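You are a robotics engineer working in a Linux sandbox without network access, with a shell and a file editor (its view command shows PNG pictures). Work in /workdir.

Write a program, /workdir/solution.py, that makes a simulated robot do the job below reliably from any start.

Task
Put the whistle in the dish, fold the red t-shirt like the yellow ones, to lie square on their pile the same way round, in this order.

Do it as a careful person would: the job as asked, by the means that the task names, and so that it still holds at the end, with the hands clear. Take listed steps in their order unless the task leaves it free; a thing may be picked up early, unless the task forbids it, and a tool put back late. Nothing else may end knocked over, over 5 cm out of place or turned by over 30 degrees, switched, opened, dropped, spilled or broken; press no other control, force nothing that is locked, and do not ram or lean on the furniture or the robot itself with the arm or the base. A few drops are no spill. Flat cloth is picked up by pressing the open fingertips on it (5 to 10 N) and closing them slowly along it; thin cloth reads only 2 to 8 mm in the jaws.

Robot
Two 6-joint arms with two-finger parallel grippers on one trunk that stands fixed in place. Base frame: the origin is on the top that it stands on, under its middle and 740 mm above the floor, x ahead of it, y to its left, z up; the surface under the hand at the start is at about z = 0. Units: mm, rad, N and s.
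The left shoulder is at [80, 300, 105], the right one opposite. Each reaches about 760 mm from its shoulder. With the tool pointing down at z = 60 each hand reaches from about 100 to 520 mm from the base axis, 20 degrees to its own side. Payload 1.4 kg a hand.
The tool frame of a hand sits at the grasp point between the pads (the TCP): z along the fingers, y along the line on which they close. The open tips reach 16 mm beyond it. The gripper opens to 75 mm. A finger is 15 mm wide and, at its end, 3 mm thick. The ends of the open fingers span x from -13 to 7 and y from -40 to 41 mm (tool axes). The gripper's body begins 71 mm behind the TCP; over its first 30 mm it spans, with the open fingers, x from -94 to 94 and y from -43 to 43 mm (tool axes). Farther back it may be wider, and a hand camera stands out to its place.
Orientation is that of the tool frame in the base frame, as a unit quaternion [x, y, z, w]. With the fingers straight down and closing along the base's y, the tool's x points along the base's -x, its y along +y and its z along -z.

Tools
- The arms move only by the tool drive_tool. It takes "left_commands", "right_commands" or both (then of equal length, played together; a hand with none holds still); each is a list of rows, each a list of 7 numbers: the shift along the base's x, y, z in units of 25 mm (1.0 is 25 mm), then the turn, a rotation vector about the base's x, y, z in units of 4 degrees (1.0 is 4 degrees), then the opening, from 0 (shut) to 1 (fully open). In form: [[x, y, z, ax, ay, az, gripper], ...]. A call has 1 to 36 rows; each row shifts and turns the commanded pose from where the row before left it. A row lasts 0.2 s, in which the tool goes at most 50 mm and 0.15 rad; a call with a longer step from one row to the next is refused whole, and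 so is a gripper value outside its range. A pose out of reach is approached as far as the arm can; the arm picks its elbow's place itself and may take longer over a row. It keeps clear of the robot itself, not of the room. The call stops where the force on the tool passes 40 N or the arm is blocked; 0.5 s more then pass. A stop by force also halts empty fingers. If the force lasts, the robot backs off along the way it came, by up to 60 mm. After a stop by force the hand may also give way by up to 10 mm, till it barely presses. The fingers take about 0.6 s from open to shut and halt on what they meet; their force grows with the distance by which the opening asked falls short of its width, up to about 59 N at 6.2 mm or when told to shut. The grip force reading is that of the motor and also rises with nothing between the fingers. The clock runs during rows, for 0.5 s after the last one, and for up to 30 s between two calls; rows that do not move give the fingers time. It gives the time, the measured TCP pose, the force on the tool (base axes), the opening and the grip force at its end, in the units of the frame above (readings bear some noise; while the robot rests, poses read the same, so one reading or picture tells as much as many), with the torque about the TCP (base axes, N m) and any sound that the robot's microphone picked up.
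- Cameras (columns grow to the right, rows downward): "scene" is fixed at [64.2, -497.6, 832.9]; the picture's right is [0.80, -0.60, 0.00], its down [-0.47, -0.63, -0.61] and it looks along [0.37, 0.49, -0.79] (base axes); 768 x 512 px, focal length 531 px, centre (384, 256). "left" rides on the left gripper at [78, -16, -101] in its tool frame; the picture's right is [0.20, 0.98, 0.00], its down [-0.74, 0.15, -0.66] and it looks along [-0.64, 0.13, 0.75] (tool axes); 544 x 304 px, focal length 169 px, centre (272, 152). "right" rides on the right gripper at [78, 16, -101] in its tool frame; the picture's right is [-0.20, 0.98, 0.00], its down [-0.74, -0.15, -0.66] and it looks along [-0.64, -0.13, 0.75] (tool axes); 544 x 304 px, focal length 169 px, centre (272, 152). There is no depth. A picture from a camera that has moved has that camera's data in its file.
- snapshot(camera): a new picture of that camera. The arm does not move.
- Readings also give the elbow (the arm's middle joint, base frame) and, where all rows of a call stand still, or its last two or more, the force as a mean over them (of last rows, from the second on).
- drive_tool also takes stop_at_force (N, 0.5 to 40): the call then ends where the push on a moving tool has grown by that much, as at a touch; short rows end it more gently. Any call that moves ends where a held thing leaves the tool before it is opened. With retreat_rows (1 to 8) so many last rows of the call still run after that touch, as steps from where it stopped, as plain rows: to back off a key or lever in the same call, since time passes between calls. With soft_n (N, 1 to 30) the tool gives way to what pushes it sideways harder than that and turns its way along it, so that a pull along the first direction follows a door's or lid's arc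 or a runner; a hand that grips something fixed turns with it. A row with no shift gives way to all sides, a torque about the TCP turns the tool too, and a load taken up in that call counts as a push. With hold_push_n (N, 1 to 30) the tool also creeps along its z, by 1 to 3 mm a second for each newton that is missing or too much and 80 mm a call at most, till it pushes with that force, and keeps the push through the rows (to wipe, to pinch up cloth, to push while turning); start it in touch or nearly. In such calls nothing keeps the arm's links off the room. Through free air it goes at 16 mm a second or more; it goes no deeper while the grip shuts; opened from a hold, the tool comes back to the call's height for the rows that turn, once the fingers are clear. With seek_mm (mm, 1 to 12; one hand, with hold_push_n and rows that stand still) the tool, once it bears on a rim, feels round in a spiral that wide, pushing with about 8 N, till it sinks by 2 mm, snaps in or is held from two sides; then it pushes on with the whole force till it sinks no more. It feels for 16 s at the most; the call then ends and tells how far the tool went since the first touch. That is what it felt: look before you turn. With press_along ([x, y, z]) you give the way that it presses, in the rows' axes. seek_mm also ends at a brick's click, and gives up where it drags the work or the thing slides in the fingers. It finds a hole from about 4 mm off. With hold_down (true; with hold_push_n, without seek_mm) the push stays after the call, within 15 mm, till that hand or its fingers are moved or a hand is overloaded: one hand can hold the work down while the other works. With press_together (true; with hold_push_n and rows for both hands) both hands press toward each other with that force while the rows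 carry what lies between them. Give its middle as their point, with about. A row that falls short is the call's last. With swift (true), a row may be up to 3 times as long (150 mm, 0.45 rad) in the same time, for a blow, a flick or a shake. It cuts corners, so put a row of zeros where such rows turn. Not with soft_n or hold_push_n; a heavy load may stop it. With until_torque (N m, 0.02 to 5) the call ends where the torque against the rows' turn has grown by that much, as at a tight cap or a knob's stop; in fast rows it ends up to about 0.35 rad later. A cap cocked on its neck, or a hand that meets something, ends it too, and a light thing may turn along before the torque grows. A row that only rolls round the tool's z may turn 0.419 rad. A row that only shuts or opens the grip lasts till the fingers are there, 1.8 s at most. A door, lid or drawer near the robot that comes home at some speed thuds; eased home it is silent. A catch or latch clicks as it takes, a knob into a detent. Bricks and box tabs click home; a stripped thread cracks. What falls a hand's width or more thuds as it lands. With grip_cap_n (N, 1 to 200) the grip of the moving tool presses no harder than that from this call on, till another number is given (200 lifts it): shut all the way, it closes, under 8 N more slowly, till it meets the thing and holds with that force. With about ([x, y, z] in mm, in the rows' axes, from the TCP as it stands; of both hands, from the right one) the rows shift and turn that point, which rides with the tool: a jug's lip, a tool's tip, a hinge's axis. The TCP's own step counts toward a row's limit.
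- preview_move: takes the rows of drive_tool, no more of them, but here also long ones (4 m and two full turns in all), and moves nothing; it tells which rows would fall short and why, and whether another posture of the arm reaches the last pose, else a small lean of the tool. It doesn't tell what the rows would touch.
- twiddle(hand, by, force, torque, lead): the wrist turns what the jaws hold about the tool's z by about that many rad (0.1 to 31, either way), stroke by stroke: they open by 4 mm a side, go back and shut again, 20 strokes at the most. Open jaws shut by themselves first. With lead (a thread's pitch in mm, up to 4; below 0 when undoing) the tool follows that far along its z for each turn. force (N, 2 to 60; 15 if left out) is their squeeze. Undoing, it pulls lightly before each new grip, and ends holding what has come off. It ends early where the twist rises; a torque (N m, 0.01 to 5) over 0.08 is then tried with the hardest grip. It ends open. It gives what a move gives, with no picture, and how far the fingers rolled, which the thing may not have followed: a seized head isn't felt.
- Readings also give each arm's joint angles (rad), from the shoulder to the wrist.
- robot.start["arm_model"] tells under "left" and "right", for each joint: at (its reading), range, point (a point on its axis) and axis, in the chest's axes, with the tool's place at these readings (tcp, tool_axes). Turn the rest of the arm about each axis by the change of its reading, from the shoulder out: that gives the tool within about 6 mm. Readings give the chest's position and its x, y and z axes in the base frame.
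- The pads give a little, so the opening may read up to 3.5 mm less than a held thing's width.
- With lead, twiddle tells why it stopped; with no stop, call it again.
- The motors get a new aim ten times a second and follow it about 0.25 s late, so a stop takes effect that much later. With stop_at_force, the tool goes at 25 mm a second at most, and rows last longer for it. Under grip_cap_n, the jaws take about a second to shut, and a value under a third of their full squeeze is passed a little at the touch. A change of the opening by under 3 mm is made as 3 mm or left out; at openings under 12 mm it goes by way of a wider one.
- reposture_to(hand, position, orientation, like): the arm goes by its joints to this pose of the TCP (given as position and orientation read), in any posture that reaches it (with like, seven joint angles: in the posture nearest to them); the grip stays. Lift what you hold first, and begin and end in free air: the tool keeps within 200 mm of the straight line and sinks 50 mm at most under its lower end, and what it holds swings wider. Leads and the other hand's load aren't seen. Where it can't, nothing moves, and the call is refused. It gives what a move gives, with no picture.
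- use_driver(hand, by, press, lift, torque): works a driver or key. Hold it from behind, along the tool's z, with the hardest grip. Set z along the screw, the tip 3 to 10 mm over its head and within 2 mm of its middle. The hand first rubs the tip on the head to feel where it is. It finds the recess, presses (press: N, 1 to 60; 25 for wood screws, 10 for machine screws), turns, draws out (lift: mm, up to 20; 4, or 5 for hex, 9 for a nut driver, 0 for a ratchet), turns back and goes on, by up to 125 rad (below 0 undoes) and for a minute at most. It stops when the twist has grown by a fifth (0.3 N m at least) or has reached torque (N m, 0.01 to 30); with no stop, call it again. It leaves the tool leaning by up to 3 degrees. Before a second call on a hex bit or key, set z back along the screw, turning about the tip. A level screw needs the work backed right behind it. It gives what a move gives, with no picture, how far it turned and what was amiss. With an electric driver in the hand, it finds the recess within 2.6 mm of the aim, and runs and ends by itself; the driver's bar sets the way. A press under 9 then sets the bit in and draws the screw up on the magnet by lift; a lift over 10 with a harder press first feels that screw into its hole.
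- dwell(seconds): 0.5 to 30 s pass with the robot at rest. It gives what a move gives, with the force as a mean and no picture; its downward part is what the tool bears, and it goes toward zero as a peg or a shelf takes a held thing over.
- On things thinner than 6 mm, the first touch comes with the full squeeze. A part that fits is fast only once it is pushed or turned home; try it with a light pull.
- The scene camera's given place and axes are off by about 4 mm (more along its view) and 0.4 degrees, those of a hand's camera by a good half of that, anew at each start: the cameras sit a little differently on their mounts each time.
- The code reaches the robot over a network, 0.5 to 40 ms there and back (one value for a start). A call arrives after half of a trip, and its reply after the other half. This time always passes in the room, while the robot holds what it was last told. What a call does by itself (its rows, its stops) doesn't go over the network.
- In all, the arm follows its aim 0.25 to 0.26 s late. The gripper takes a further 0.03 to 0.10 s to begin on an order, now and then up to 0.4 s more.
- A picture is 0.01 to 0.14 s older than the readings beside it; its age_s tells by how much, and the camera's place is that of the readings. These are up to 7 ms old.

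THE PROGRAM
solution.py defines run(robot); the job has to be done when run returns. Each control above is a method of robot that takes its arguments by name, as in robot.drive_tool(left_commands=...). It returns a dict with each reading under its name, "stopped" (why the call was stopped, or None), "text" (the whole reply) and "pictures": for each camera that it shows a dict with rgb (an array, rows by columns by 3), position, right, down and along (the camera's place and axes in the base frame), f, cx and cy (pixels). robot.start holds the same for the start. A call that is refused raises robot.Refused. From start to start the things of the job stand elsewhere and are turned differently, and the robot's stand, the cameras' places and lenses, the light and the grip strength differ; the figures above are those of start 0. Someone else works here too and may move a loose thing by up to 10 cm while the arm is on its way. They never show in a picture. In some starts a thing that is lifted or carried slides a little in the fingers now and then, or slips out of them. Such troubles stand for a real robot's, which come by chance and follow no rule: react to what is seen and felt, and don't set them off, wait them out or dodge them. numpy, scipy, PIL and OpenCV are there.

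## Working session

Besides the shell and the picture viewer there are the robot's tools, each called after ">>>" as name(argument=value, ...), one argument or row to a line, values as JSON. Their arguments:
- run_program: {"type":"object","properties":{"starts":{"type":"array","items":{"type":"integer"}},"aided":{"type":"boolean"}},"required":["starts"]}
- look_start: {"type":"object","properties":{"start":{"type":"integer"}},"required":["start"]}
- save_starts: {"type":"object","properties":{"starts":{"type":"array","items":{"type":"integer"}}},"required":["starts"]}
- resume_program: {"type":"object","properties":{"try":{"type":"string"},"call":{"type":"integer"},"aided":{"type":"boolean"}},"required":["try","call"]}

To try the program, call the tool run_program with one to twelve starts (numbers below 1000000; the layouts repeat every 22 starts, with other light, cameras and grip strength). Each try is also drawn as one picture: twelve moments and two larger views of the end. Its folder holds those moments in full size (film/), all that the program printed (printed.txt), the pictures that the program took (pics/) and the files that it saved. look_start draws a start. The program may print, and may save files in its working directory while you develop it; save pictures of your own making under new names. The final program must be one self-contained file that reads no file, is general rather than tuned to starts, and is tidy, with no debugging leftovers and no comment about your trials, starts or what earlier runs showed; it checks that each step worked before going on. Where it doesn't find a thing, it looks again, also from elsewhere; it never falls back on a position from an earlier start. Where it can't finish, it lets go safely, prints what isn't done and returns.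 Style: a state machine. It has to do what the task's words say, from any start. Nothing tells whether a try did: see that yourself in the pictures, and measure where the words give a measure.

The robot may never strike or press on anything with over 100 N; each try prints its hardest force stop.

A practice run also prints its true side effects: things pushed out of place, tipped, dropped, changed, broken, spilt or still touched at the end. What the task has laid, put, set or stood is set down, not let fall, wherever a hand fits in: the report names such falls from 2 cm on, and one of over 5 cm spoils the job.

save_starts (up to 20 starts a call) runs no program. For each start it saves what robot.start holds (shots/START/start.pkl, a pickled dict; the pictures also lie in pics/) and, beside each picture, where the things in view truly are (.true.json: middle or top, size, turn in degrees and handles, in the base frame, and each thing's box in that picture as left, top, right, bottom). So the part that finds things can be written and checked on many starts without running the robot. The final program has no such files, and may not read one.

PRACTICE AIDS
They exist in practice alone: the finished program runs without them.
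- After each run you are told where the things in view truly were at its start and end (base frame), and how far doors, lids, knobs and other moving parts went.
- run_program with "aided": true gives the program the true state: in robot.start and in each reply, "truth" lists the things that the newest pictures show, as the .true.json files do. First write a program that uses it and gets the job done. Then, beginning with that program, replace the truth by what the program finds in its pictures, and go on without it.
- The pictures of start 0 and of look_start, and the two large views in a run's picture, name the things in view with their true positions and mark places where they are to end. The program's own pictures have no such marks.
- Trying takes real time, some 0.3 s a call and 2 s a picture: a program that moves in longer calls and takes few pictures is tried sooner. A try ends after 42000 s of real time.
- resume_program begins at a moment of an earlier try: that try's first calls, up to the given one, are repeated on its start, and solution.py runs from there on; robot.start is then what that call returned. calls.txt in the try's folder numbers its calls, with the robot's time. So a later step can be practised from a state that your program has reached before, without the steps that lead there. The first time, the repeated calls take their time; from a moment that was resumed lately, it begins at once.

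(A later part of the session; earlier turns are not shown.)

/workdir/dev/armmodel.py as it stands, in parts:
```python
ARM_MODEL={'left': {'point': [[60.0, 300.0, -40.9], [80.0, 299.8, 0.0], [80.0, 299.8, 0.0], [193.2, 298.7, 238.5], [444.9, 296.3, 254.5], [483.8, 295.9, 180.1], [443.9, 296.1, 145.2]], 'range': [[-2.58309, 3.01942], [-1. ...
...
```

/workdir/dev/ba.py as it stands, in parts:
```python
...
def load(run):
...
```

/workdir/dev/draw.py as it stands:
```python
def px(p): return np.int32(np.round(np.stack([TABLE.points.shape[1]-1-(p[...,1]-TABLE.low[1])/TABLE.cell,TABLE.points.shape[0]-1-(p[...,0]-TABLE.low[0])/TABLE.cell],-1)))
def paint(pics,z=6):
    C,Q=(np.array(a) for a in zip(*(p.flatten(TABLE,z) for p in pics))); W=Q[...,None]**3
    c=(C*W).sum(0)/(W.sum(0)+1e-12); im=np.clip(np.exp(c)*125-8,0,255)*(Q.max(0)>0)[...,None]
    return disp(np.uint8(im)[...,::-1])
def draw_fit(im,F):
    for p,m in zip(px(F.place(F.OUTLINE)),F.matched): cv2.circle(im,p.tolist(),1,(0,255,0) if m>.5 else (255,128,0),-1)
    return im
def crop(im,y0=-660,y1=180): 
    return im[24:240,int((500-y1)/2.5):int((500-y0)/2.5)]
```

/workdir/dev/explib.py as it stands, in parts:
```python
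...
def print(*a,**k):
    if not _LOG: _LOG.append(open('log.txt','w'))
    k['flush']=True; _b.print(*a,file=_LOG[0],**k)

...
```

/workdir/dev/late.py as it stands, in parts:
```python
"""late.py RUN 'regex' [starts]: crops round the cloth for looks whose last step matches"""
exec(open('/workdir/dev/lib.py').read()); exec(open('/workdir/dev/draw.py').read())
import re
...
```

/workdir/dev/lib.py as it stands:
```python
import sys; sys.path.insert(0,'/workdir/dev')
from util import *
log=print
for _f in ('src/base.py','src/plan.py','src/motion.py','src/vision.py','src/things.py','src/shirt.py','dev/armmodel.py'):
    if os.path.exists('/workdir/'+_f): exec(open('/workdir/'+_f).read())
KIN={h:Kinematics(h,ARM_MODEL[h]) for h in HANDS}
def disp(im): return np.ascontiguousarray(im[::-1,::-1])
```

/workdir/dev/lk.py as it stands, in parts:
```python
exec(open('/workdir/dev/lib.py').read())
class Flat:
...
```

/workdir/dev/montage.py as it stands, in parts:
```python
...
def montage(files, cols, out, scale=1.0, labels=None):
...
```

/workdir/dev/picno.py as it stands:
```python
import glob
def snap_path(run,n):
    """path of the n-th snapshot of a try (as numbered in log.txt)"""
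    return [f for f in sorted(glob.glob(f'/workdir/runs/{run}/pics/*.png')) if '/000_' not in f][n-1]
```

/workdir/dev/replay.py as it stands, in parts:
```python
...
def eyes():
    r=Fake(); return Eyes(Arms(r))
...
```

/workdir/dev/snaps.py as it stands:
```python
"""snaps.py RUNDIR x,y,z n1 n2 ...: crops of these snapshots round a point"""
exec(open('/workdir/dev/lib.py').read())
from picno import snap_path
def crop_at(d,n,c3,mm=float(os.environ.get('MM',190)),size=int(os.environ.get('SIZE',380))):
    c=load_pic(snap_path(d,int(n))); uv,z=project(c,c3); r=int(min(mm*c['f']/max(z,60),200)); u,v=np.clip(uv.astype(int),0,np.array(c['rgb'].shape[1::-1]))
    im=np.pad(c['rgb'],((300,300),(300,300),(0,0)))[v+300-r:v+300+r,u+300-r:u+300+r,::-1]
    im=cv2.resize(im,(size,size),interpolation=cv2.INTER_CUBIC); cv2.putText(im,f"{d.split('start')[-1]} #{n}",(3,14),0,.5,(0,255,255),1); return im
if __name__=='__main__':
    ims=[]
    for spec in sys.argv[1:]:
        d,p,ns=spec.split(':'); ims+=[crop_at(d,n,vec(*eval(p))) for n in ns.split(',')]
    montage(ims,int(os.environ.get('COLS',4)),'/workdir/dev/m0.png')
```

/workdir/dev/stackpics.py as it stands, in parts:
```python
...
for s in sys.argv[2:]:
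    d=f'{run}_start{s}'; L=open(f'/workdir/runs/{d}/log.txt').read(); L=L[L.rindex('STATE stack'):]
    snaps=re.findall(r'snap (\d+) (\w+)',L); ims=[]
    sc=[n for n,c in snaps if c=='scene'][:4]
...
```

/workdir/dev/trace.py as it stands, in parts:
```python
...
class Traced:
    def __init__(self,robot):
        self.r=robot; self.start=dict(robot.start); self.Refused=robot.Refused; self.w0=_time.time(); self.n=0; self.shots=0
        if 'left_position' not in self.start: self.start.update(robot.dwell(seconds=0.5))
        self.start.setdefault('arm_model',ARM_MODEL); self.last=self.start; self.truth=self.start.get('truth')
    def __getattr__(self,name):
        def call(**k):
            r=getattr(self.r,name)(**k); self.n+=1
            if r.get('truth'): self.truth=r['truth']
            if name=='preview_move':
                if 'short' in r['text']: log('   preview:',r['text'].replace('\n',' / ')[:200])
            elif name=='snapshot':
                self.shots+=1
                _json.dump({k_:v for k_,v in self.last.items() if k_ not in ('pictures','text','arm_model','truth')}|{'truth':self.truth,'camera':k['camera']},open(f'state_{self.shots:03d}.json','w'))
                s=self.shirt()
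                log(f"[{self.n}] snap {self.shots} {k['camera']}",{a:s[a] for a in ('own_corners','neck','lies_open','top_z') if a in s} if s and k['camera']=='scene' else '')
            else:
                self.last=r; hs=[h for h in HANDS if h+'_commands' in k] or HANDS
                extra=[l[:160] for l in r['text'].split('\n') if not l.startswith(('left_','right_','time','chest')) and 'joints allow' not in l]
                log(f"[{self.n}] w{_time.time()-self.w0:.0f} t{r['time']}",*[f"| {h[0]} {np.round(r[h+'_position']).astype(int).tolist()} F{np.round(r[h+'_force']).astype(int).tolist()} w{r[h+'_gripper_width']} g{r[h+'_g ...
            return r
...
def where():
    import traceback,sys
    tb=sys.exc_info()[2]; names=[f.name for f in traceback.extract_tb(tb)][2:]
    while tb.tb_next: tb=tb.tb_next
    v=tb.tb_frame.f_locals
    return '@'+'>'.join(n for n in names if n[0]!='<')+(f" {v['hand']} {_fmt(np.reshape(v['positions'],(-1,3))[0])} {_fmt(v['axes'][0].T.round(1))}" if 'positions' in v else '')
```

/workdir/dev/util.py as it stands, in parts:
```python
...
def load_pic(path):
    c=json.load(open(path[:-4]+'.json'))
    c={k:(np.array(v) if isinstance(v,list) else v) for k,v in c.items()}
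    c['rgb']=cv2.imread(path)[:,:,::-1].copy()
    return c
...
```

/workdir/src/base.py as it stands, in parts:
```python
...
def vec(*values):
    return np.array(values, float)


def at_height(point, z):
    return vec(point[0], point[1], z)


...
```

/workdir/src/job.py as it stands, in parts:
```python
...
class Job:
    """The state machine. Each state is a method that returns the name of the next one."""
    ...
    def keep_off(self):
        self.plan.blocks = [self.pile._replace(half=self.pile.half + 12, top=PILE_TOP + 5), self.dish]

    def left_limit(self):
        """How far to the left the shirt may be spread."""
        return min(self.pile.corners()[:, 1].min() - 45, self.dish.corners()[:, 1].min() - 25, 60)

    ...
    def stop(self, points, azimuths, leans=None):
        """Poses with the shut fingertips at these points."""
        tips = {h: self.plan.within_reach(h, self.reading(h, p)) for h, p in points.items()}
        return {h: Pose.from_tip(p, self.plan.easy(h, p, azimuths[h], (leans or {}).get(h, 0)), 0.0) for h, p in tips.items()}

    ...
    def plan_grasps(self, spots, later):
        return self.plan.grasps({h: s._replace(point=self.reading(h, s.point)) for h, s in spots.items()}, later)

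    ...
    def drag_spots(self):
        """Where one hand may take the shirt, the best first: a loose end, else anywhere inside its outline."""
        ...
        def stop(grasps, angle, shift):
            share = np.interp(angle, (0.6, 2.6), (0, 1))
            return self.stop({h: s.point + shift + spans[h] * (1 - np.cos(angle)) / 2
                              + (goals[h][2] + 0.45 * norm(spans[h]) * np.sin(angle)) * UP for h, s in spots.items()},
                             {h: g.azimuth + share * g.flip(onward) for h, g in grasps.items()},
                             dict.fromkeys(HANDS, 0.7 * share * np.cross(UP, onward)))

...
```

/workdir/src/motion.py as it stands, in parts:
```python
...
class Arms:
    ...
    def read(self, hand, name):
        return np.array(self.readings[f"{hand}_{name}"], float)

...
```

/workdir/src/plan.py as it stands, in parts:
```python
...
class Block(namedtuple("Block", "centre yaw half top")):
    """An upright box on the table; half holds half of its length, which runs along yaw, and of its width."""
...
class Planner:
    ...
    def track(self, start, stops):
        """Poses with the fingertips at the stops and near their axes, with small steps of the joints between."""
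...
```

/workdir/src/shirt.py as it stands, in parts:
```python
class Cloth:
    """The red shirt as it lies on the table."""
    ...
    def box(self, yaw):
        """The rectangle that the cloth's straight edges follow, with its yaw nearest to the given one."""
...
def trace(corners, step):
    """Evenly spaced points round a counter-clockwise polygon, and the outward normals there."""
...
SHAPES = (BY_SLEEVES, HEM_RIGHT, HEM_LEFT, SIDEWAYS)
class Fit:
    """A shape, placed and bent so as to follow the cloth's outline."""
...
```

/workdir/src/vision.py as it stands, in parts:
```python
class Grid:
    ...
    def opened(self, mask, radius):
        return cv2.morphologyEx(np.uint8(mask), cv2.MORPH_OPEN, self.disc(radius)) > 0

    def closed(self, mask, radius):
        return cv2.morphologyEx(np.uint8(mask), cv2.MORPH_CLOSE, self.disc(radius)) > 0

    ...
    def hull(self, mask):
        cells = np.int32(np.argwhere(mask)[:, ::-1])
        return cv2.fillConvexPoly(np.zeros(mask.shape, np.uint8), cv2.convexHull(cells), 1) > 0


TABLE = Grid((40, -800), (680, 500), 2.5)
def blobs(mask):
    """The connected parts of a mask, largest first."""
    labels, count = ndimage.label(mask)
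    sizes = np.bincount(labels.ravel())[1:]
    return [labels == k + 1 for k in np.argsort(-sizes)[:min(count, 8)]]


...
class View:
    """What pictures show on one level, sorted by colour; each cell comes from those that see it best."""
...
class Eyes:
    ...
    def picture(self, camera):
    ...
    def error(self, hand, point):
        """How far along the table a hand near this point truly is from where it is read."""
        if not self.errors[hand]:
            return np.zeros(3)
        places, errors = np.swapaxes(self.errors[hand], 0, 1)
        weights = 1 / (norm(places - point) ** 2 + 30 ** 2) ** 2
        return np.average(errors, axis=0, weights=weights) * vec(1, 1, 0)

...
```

```bash
cd /workdir && export PYTHONDONTWRITEBYTECODE=1 && grep -v snap runs/042_start121/log.txt | sed -n '1,40p' | cut -c1-170 | grep -v '^\['; echo; sed -n '/STATE fold_in_half/,/STATE inspect/p' runs/042_start131/log.txt | head -14 | cut -c1-300; echo; sed -n '/STATE stack/,/STATE inspect/p' runs/042_start123/log.txt | grep -v 'snap\|^      '| head -12 | cut -c1-330; grep -B3 -h 'TROUBLE a hand is empty' runs/042_*/log.txt | grep -v 'aim\|snap' | cut -c1-170
```

```text
STATE survey
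pile <308,207 11d 222x186> front 582
STATE find_whistle
whistle <511,123 82d 54x23> dish <513,250 -82d 101x72>
STATE pick_whistle
close <511,123 82d 54x23> <514,125 82d 54x22>
STATE place_whistle
close <513,250 -82d 101x72> <513,247 -82d 99x72>
STATE find_whistle
whistle <511,252 -83d 53x24> dish <513,250 -82d 104x73>
STATE inspect
LOOK 1 call 37 [] hem left -0.52 area 29719 print 0 hidden 0.00 trust [1,1,1]
STATE drag_out
TROUBLE the shirt is out of reach @plan_drag
STATE inspect
LOOK 2 call 41 [] hem left -0.52 area 29656 print 0 hidden 0.00 trust [1,1,1]
STATE drag_out
TROUBLE the shirt is out of reach @plan_drag
STATE inspect

STATE fold_in_half
[137] w2143 t214.8 | l [316, -156, 85] F[2, -4, 1] w22.8 g0 | r [195, -142, 84] F[1, -1, 0] w22.8 g0 
[138] snap 56 left 
  rehearse left 1 [1.04,6.07,-0]
[139] snap 57 right 
  rehearse right 1 [-3.43,-0.05,-0]
[140] w2147 t216.5 | l [355, -24, 88] F[1, -1, 1] w40.8 g0 
[141] w2149 t218.8 | r [178, -17, 87] F[0, -1, 0] w40.8 g0 
[142] snap 58 left 
  aim left [0,1,0] wrong 0 3747
[143] snap 59 right 
  aim right [-1,-2,0] wrong 0 4016
[144] w2160 t221.1 | l [347, -33, 32] F[-2, 2, 0] w40.8 g0 | r [182, -22, 27] F[-2, 1, 4] w40.8 g0 
[145] w2220 t224.3 | l [346, -37, 25] F[0, -1, 0] w31.0 g0 | r [187, -26, 24] F[-1, -2, 0] w31.2 g0 stopped in row 13 (left hand): the force on the tool passed its limit at 40 N (the readings are from after the stop); the commanded pose is now the measured one stops so far: 1, the hardest at 40 N st

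STATE stack
[210] w3515 t329.0 | l [432, 329, 396] F[0, 0, 2] w22.8 g0 | r [356, -198, 329] F[1, 0, 2] w22.1 g0 
[214] w3521 t332.9 | l [398, 266, 124] F[0, 0, 1] w22.8 g0 | r [391, 99, 129] F[1, 2, 1] w22.1 g0 
  rehearse left 1 [4.81,-6.38,-0]
  rehearse right 1 [9.19,-12.22,-0]
[217] w3525 t335.2 | r [152, 10, 78] F[-2, 0, 0] w40.9 g0 
[218] w3529 t337.5 | l [343, 1, 88] F[2, 0, 0] w40.8 g0 
  aim left [1,0,0] wrong 0 3941
  aim right [-0,-1,0] wrong 0 3891
[221] w3555 t339.9 | l [342, -1, 34] F[0, 1, 1] w40.8 g0 | r [157, 8, 27] F[0, 2, 0] w40.9 g0 
[222] w3686 t344.4 | l [334, -21, 27] F[0, 1, 6] w3.1 g56 | r [171, 1, 25] F[0, 1, 10] w5.0 g56 
stack [[345,-30,0],[188,-12,0]] 205 <315,172 2d 213x196> [404,175,66] 0.76 0.02
[147] w2078 t215.9 | l [410, -42, 413] F[0, -1, 1] w1.1 g52 | r [409, -419, 416] F[0, 1, -1] w2.4 g10 
lay 388 {left:[128,-41,14] right:[128,-429,14]} [429,0,383]
[148] w2166 t220.3 | l [138, -44, 42] F[0, 1, 0] w0.9 g52 | r [138, -424, 37] F[-1, 0, 0] w2.4 g11 
TROUBLE a hand is empty @check_hold
--
[236] w3191 t335.6 | l [328, -46, 37] F[1, -1, 2] w41.2 g0 | r [156, -58, 34] F[0, 1, 0] w41.2 g0 
[237] w3277 t339.6 | l [321, -60, 22] F[0, 2, 6] w0.1 g1 | r [172, -66, 21] F[-2, 1, 6] w4.0 g13 
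TROUBLE a hand is empty @grasp>take>check_hold
--
[189] w3228 t281.2 | l [396, -70, 22] F[0, -1, 1] w40.9 g0 | r [450, -368, 22] F[-2, 0, 1] w33.7 g0 
[190] w3284 t284.1 | l [389, -71, 17] F[2, -1, 6] w2.3 g7 | r [456, -369, 19] F[3, -1, 8] w0.0 g26 
TROUBLE a hand is empty @turn_over>grasp>take>check_hold
--
[145] w1978 t210.5 | l [324, -48, 31] F[-2, 2, 0] w41.3 g0 | r [159, -45, 34] F[0, -1, 1] w41.0 g0 
[146] w2273 t224.3 | l [319, -71, 19] F[2, 0, 7] w3.8 g15 | r [172, -56, 21] F[-2, 0, 8] w0.0 g0 
TROUBLE a hand is empty @turn_over>grasp>take>check_hold
--
[53] w420 t69.3 | l [415, -168, 30] F[-1, 3, 1] w40.9 g0 | r [294, -592, 27] F[1, -1, 0] w41.5 g0 
[54] w489 t72.2 | l [416, -184, 25] F[0, 1, 3] w0.0 g43 | r [301, -584, 22] F[1, -2, 8] w4.2 g17 
TROUBLE a hand is empty @grasp>take>check_hold
--
[41] w110 t46.0 | r [351, -231, 26] F[0, 1, 2] w41.5 g0 
[42] w195 t48.9 | r [351, -240, 18] F[1, 2, 7] w0.4 g0 
TROUBLE a hand is empty @grasp>take>check_hold
--
[112] w1668 t174.0 | l [397, 8, 19] F[-3, 2, 2] w41.6 g0 | r [140, -397, 23] F[1, -1, 4] w41.6 g0 
[113] w1724 t176.9 | l [391, -2, 20] F[1, 1, 8] w3.2 g17 | r [131, -381, 22] F[1, -1, 4] w0.6 g0 
TROUBLE a hand is empty @grasp>take>check_hold
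--
[189] w3178 t301.2 | l [340, -27, 30] F[0, 1, 0] w41.6 g0 | r [162, 2, 30] F[1, 1, 1] w41.0 g0 
[190] w3220 t305.1 | l [338, -46, 18] F[-1, 3, 4] w3.8 g10 | r [173, -5, 22] F[-1, 3, 6] w0.0 g41 
TROUBLE a hand is empty @turn_over>grasp>take>check_hold
```

```bash
cd /workdir && export PYTHONDONTWRITEBYTECODE=1 && ONLY='^side|first' COLS=6 SC=0.85 YS=-560,90 python3 dev/looks.py 042
```

```text
(no output)
```

View /workdir/dev/m0.png

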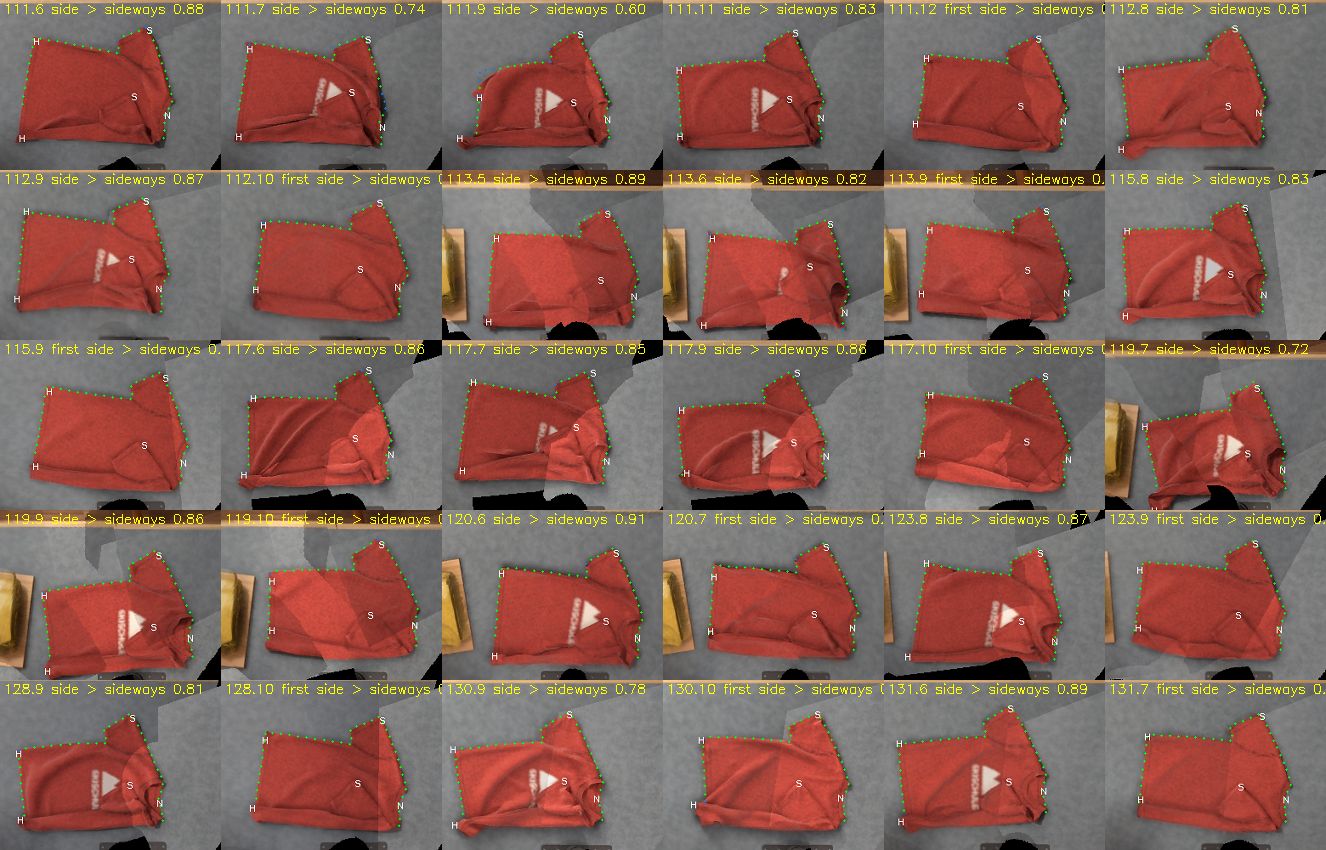

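```bash
cd /workdir && export PYTHONDONTWRITEBYTECODE=1 && grep -h 'LOOK.*sideways 0.[5-9]' runs/04[02]_*/log.txt | awk '{for(i=1;i<=NF;i++) if($i=="print") printf "%s ", $(i+1)}' | tr ' ' '\n' | sort -n | tr '\n' ' '; sed -n '/STATE fold_second_side/,/STATE inspect/p' runs/042_start128/log.txt | grep -v 'snap' | cut -c1-200; MM=130 SIZE=320 COLS=4 python3 dev/snaps.py 042_start128:245,-330,20:68,70,71,73 042_start115:245,-330,20:79,81,82,84 042_start111:245,-330,20:76,78,79,81
```

```text
0 0 0 0 0 0 0 0 0 0 0 0 0 0 0 0 0 0 0 0 0 0 0 0 0 0 0 0 0 0 0 0 0 0 0 0 0 419 600 800 1094 1194 1312 1438 1462 1606 1775 1800 2012 2088 2250 2806 3006 3225 3438 3475 3619 3644 3706 3856 3875 4094 4162 4356 4475 4531 6262 STATE fold_second_side
[168] w2724 t261.8 | l [264, -56, 72] F[2, -2, 0] w22.5 g0 | r [202, -346, 78] F[0, 0, 1] w22.6 g0 
  rehearse left 1 [9.59,3.85,-0]
  rehearse right 1 [6.44,1.00,0]
[171] w2728 t263.9 | l [410, -63, 76] F[-2, 1, 0] w41.5 g0 | r [424, -360, 81] F[2, -1, 0] w33.6 g0 
  aim left [1,-1,0] wrong 0 3881
  aim right [-5,1,0] wrong 0 3826
[174] w2739 t266.0 | l [410, -66, 28] F[2, -2, 1] w41.5 g0 | r [426, -364, 22] F[1, 1, 0] w33.6 g0 
[175] w2803 t268.9 | l [403, -67, 22] F[4, -3, 5] w3.3 g14 | r [427, -363, 17] F[0, -1, 9] w1.9 g55 
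turn [[399,-63,0],[431,-363,0]] {left:[284,-55,15] right:[217,-347,15]} [0,0,0] 0.42 0
      l [410,-70,4] z[-0.10,-0.30,-1] y[1,-0.20,-0] r [422,-363,4] z[-0,-0,-1] y[1,-0.10,0]
      l [383,-66,44] z[-0,-0.20,-1] y[1,-0.20,0] r [403,-361,69] z[0.10,0.10,-1] y[1,-0.10,0.10]
      l [365,-64,59] z[0.10,-0.10,-1] y[1,-0.10,0.20] r [373,-359,97] z[0.30,0,-1] y[1,-0.10,0.20]
      l [342,-62,66] z[0.30,-0,-1] y[1,-0.10,0.30] r [328,-356,111] z[0.40,0,-0.90] y[0.90,-0.10,0.40]
      l [317,-61,64] z[0.30,0,-0.90] y[0.90,-0.10,0.30] r [283,-353,107] z[0.40,-0,-0.90] y[0.90,-0.10,0.40]
      l [295,-59,54] z[0.40,0,-0.90] y[0.90,-0,0.40] r [246,-351,87] z[0.50,-0.10,-0.90] y[0.90,-0,0.50]
      l [281,-59,36] z[0.40,0,-0.90] y[0.90,-0,0.40] r [220,-349,55] z[0.40,-0.10,-0.90] y[0.90,-0,0.50]
      l [276,-58,15] z[0.40,0,-0.90] y[0.90,-0,0.40] r [211,-348,15] z[0.40,-0.10,-0.90] y[0.90,-0,0.50]
[176] w2828 t270.0 | l [374, -56, 44] F[-2, 0, -1] w3.3 g14 | r [398, -362, 81] F[2, 0, 1] w1.9 g55 
[177] w2892 t272.9 | l [269, -59, 42] F[1, -3, 0] w3.3 g14 | r [202, -346, 32] F[1, 0, 1] w1.9 g55 
[178] w2912 t273.9 | l [269, -58, 33] F[1, -1, 0] w3.3 g14 | r [202, -347, 29] F[1, 0, 1] w1.9 g55 
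PEEK 68
[182] w3025 t280.7 | l [255, -56, 109] F[0, 0, 0] w22.3 g0 | r [196, -346, 107] F[1, 1, -1] w22.9 g0 
STATE inspect
```

View /workdir/dev/m0.png

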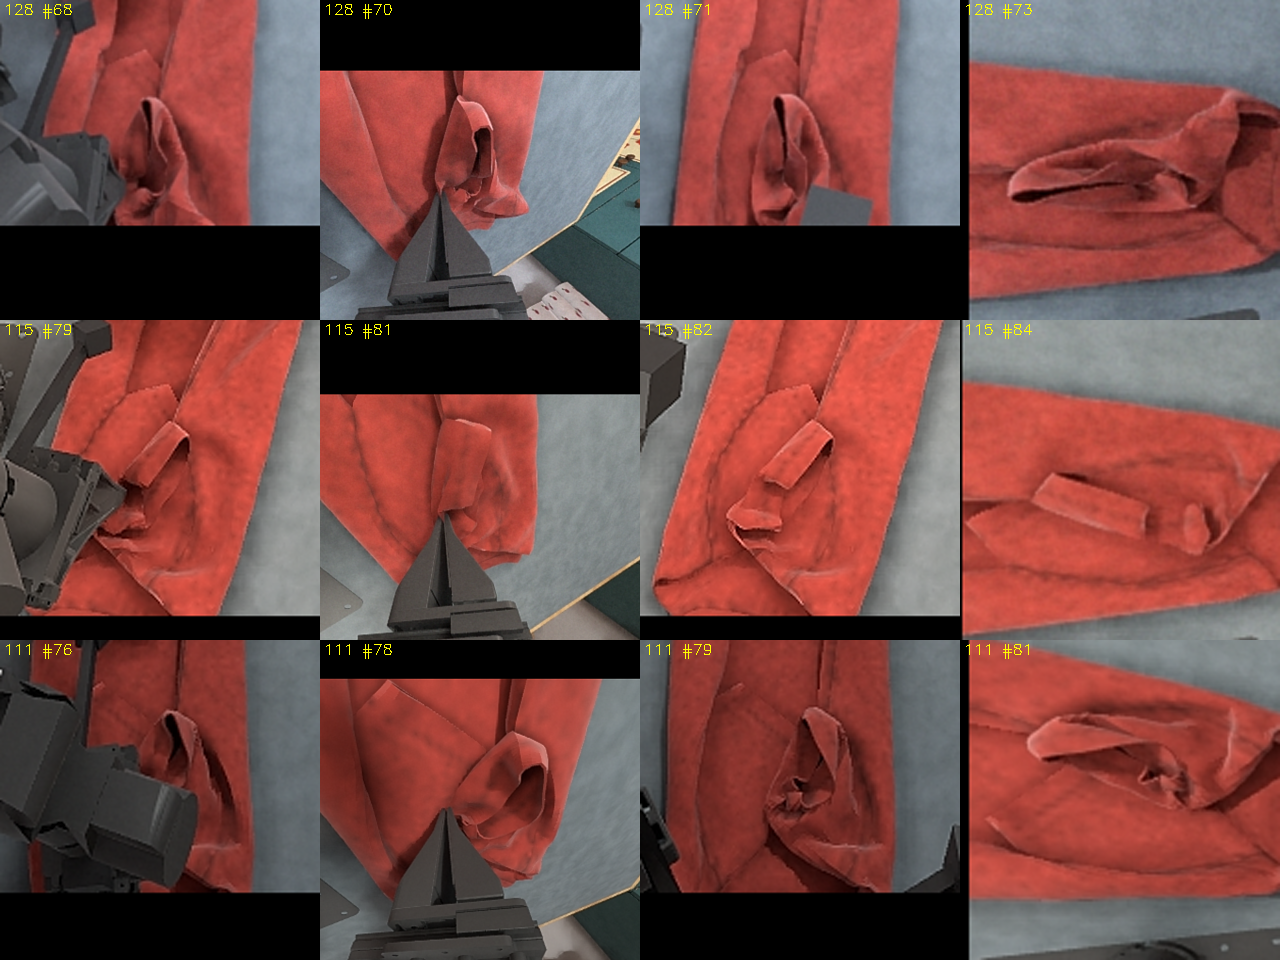

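```bash
cd /workdir && export PYTHONDONTWRITEBYTECODE=1 && cp -r src dev/old/src_042 && cat dev/lk.py dev/replay.py dev/util.py | head -60; cat > dev/off.py <<'E'
"""offline Job at a saved look: job,pictures = at_look('042_start121',1)"""
exec(open('/workdir/dev/lib.py').read()); exec(open('/workdir/dev/draw.py').read())
import re,types
exec(open('/workdir/src/job.py').read()); exec(open('/workdir/dev/trace.py').read())
def log(*a): print(*map(_fmt,a))
from picno import snap_path
class Fake:
    class Refused(Exception): pass
    def __init__(s,d): s.d=d; s.start=json.load(open(f'/workdir/runs/{d}/state_001.json'))|{'arm_model':ARM_MODEL}
    def snapshot(s,camera): return {'pictures':{camera:load_pic(snap_path(s.d,s.n))}}
def shot(job,n):
    r=job.robot; r.n=n; job.arms.readings=json.load(open(f'/workdir/runs/{r.d}/state_{n:03d}.json')); return job.eyes.picture(job.arms.readings['camera'])
def saved_view(L):
    P=types.SimpleNamespace(flatten=lambda g,z:(np.float32(L['colours']),np.float32(L['quality']))); return View([P],6)
def at_look(d,k,pics=False):
    L=pickle.load(open(f'/workdir/runs/{d}/look_{k:02d}.pkl','rb')); job=Job(Fake(d)); job.L=L
    job.pile,job.dish,job.front,job.history=Block(*L['pile']),Block(*L['dish']),L['front'],L['history']; job.keep_off()
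    job.eyes.errors=L['errors']; job.eyes.grain=np.float32(L['grain']); job.eyes.weight=np.float32(L['weight'])
    job.cloth=Cloth(saved_view(L)); job.fit=max((Fit(job.cloth,s) for s in SHAPES),key=lambda f:f.score); pictures=[]
    if pics:
        T=open(f'/workdir/runs/{d}/log.txt').read(); T=T[:T.index(f'LOOK {k} ')]; ns=[int(n) for n in re.findall(r'snap (\d+)',T[T.rindex('STATE'):])]
        for n in (1,3,4): shot(job,n)
        pictures=[shot(job,n) for n in ns]
    job.true={t['name']:t for t in reversed(L['truth'] or [])}
    return job,pictures
E
cat > /tmp/t.py <<'E'
exec(open('/workdir/dev/off.py').read())
job,_=at_look('042_start121',1); self=job
top = vec(335, self.left_limit() - 90, 555); end = top - vec(5, 520, 531); log(top,job.eyes.error('right',top))
for spot in self.drag_spots():
    up = [at_height(spot.point * (1 - s) + top * s, z + spot.point[2] * (1 - s)) for s, z in ((0, 65), (0.1, 205), (0.4, 390), (1, top[2]))]
    try:
        grasps, cost = self.plan_grasps({"right": spot}, {"right": (top, 0)}); log(spot.point,cost,grasps['right'].azimuth)
        self.plan.track({"right": grasps["right"].pose}, [self.stop({"right": p}, {"right": grasps["right"].azimuth}) for p in up + [top + (end - top) * s for s in (0.25, 0.5, 0.75, 1)]])
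    except Stuck as e: log(e,where())
E
python3 /tmp/t.py
```

```text
exec(open('/workdir/dev/lib.py').read())
class Flat:
    def __init__(s,L): s.L=L
    def flatten(s,grid,z): return np.float32(s.L['colours']),np.float32(s.L['quality'])
def looks(d): return [pickle.load(open(f,'rb')) for f in sorted(glob.glob(d+'/look_*.pkl'))]
def cloth_of(L): return Cloth(View([Flat(L)],6))
def shirt_of(L): return next((t for t in L['truth'] or [] if t['name']=='red t-shirt'),None)
exec(open('/workdir/dev/lib.py').read())
import time
class Fake:
    def __init__(s): s.start=dict(pickle.load(open('/workdir/shots/4/start.pkl','rb')))
    def snapshot(s,camera): return {'pictures':{camera:s.pic}}
def eyes():
    r=Fake(); return Eyes(Arms(r))
def feed(E,f,s):
    E.arms.robot.pic=load_pic(f); E.arms.readings=s; return E.picture(f[:-4].split('_')[-1])
def shots(run):
    fs=[f for f in sorted(glob.glob(f'/workdir/runs/{run}/pics/*.png')) if '000_' not in f]
    st=[json.load(open(f)) for f in sorted(glob.glob(f'/workdir/runs/{run}/state_*.json'))]
    return list(zip(fs[-len(st):],st))
import pickle, json, numpy as np, cv2, sys, glob, os
sys.path.insert(0,'/workdir/dev')
from montage import montage
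def load_pic(path):
    c=json.load(open(path[:-4]+'.json'))
    c={k:(np.array(v) if isinstance(v,list) else v) for k,v in c.items()}
    c['rgb']=cv2.imread(path)[:,:,::-1].copy()
    return c
def project(c,P):
    d=np.asarray(P,float)-c['position']
    z=d@c['along']
    return np.stack([c['cx']+c['f']*(d@c['right'])/z, c['cy']+c['f']*(d@c['down'])/z],-1), z
def top(c,z=0,x0=-100,x1=700,y0=-900,y1=550,res=2.0,grid=True):
    xs=np.arange(x1,x0,-res); ys=np.arange(y1,y0,-res)
    X,Y=np.meshgrid(xs,ys,indexing='ij')
    uv,d=project(c,np.stack([X,Y,np.full_like(X,z)],-1))
    uv[d<=1]=-10
    im=cv2.remap(c['rgb'][:,:,::-1],(uv[...,0]-.5).astype('f4'),(uv[...,1]-.5).astype('f4'),cv2.INTER_CUBIC)
    im=np.ascontiguousarray(im)
    if grid:
        for x in range(int(np.ceil(x0/100))*100,int(x1),100):
            for y in range(int(np.ceil(y0/100))*100,int(y1),100):
                p=(int((y1-y)/res),int((x1-x)/res)); cv2.drawMarker(im,p,(0,255,0),cv2.MARKER_CROSS,5,1)
            cv2.putText(im,str(x),(0,int((x1-x)/res)),0,0.35,(0,255,255),1)
        for y in range(int(np.ceil(y0/100))*100,int(y1),100):
            cv2.putText(im,str(y),(int((y1-y)/res)-10,10),0,0.35,(0,255,255),1)
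    return im
[335,-609,555] [-6.17,-6.24,0]
[359,-289,0] 0.00 0.01
a place is out of reach @shortlist right [160,-1122,40] [[-1,-0,-0],[-0,1,0],[0,0,-1]]
[440,-382,0] 0.07 -0.67
a place is out of reach @shortlist right [160,-1122,40] [[-0.80,0.60,-0],[0.60,0.80,0],[0,-0,-1]]
[355,-300,0] 0.08 0.67
a place is out of reach @shortlist right [160,-1122,40] [[-0.90,-0.40,-0],[-0.40,0.90,0],[0,0,-1]]
[302,-400,0] 0.06 -1.12
a place is out of reach @shortlist right [160,-1122,40] [[-0.40,0.90,-0],[0.90,0.40,0],[0,-0,-1]]
[435,-412,0] 0.07 -1.12
a place is out of reach @shortlist right [160,-1122,40] [[-0.40,0.90,-0],[0.90,0.40,0],[0,-0,-1]]
```

```bash
cd /workdir && export PYTHONDONTWRITEBYTECODE=1 && cat > /tmp/t.py <<'E'
exec(open('/workdir/dev/off.py').read())
job,P=at_look('042_start121',1,True); log(job.dish)
cv2.imwrite('dev/m0.png',np.hstack([paint(P,16),cv2.resize(np.uint8(P[0].rgb[...,::-1]),(384,256))]))
for d in sorted(glob.glob('runs/04[02]*')):
    D=np.array([pickle.load(open(f,'rb'))['dish'][0][:2] for f in sorted(glob.glob(d+'/look_*.pkl'))]); print(d[5:],np.ptp(D,axis=0).round(),end='; ')
E
python3 /tmp/t.py
```

```text
<75,-439 -90d 110x72>
040_start100 [1. 2.]; 040_start102 [1. 2.]; 040_start103 [0. 1.]; 040_start108 [0. 0.]; 040_start109 [0. 0.]; 040_start88 [3. 7.]; 040_start90 [1. 1.]; 040_start91 [1. 1.]; 040_start92 [304. 105.]; 040_start96 [1. 1.]; 040_start97 [1. 2.]; 040_start98 [0. 0.]; 042_start111 [0. 0.]; 042_start112 [0. 0.]; 042_start113 [0. 1.]; 042_start115 [1. 2.]; 042_start117 [1. 3.]; 042_start119 [2. 2.]; 042_start120 [1. 0.]; 042_start121 [2. 5.]; 042_start123 [1. 1.]; 042_start128 [0. 0.]; 042_start130 [0. 0.]; 042_start131 [0. 0.]; 
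```

View /workdir/dev/m0.png

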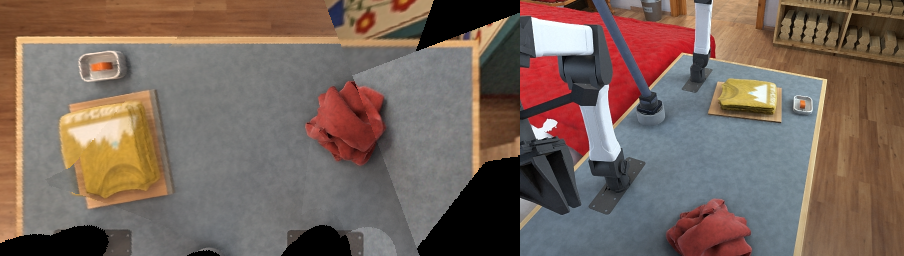

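```bash
cd /workdir && export PYTHONDONTWRITEBYTECODE=1 && cat dev/ed.py && cat > /tmp/t.py <<'E'
exec(open('/workdir/dev/off.py').read())
ims=[]
for d,k,z in (('111',14,12),('115',10,6),('115',11,12),('117',12,12),('131',10,12),('128',12,12),('112',13,60),('115',12,60),('123',13,60),('128',13,60),('130',14,60),('113',13,60)):
    job,P=at_look('042_start'+d,k,True); v=View(P,z); c0=Cloth(v)
    vs=[View([p],z) for p in P if p.trust==1]
    out=np.any([w.seen&~TABLE.hull(blobs(TABLE.closed(TABLE.opened(w.red,3),20))[0])&(w.bare|w.yellow|(w.warmth>.3)) for w in vs if w.red.sum()>500],axis=0)
    v.red&=~out; c1=Cloth(v); yaw=np.pi/2 if z<50 else 0
    log(d,k,job.history[-1],'true area',job.true['red t-shirt']['lies_open']*145000,c0.area,c0.box(yaw),'|',c1.area,c1.box(yaw))
    im=paint(P,z); m=disp(np.uint8(c1.mask)); cv2.drawContours(im,cv2.findContours(m,0,1)[0],-1,(0,255,0),1); u,w=px(c1.centre); ims.append(cv2.resize(np.pad(im,((99,99),(99,99),(0,0)))[w+35:w+163,u+35:u+163],None,fx=1.7,fy=1.7))
montage(ims,6,'dev/m0.png')
E
python3 /tmp/t.py
```

```text
def edit(p,*pairs):
    s=open(p).read()
    for a,b in pairs:
        assert s.count(a)==1,(p,a,s.count(a)); s=s.replace(a,b)
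    open(p,'w').write(s)
def between(p,a,b,new):
    s=open(p).read(); i=s.index(a); j=s.index(b,i) if b else len(s); open(p,'w').write(s[:i]+new+s[j:])
111 14 half true area 43500 45369 <260,-88 81d 218x218> | 44806 <259,-87 79d 216x215>
115 10 second side true area 76850 78056 <242,-232 83d 429x185> | 77900 <242,-231 83d 426x185>
115 11 half true area 42050 43044 <256,-81 84d 223x201> | 41962 <257,-80 85d 217x201>
117 12 half true area 43500 45450 <274,-86 79d 227x212> | 44900 <275,-86 81d 226x211>
131 10 half true area 42050 42275 <255,-74 78d 204x213> | 41875 <255,-74 76d 204x216>
128 12 half true area 42050 42912 <247,-93 83d 234x190> | 42388 <247,-92 83d 232x190>
112 13 stack true area 43500 45112 <296,271 -10d 216x219> | 44250 <296,269 -11d 216x216>
115 12 stack true area 46400 45700 <288,275 0d 211x226> | 45425 <288,274 0d 211x224>
123 13 stack true area 49300 48781 <314,153 8d 214x251> | 43156 <311,174 0d 214x208>
128 13 stack true area 47850 46681 <309,255 0d 224x216> | 46412 <309,257 1d 223x220>
130 14 stack true area 52200 49206 <308,268 -4d 223x231> | 48112 <307,266 -4d 222x227>
113 13 stack true area 42050 41188 <254,130 0d 204x216> | 39888 <254,132 0d 204x216>
```

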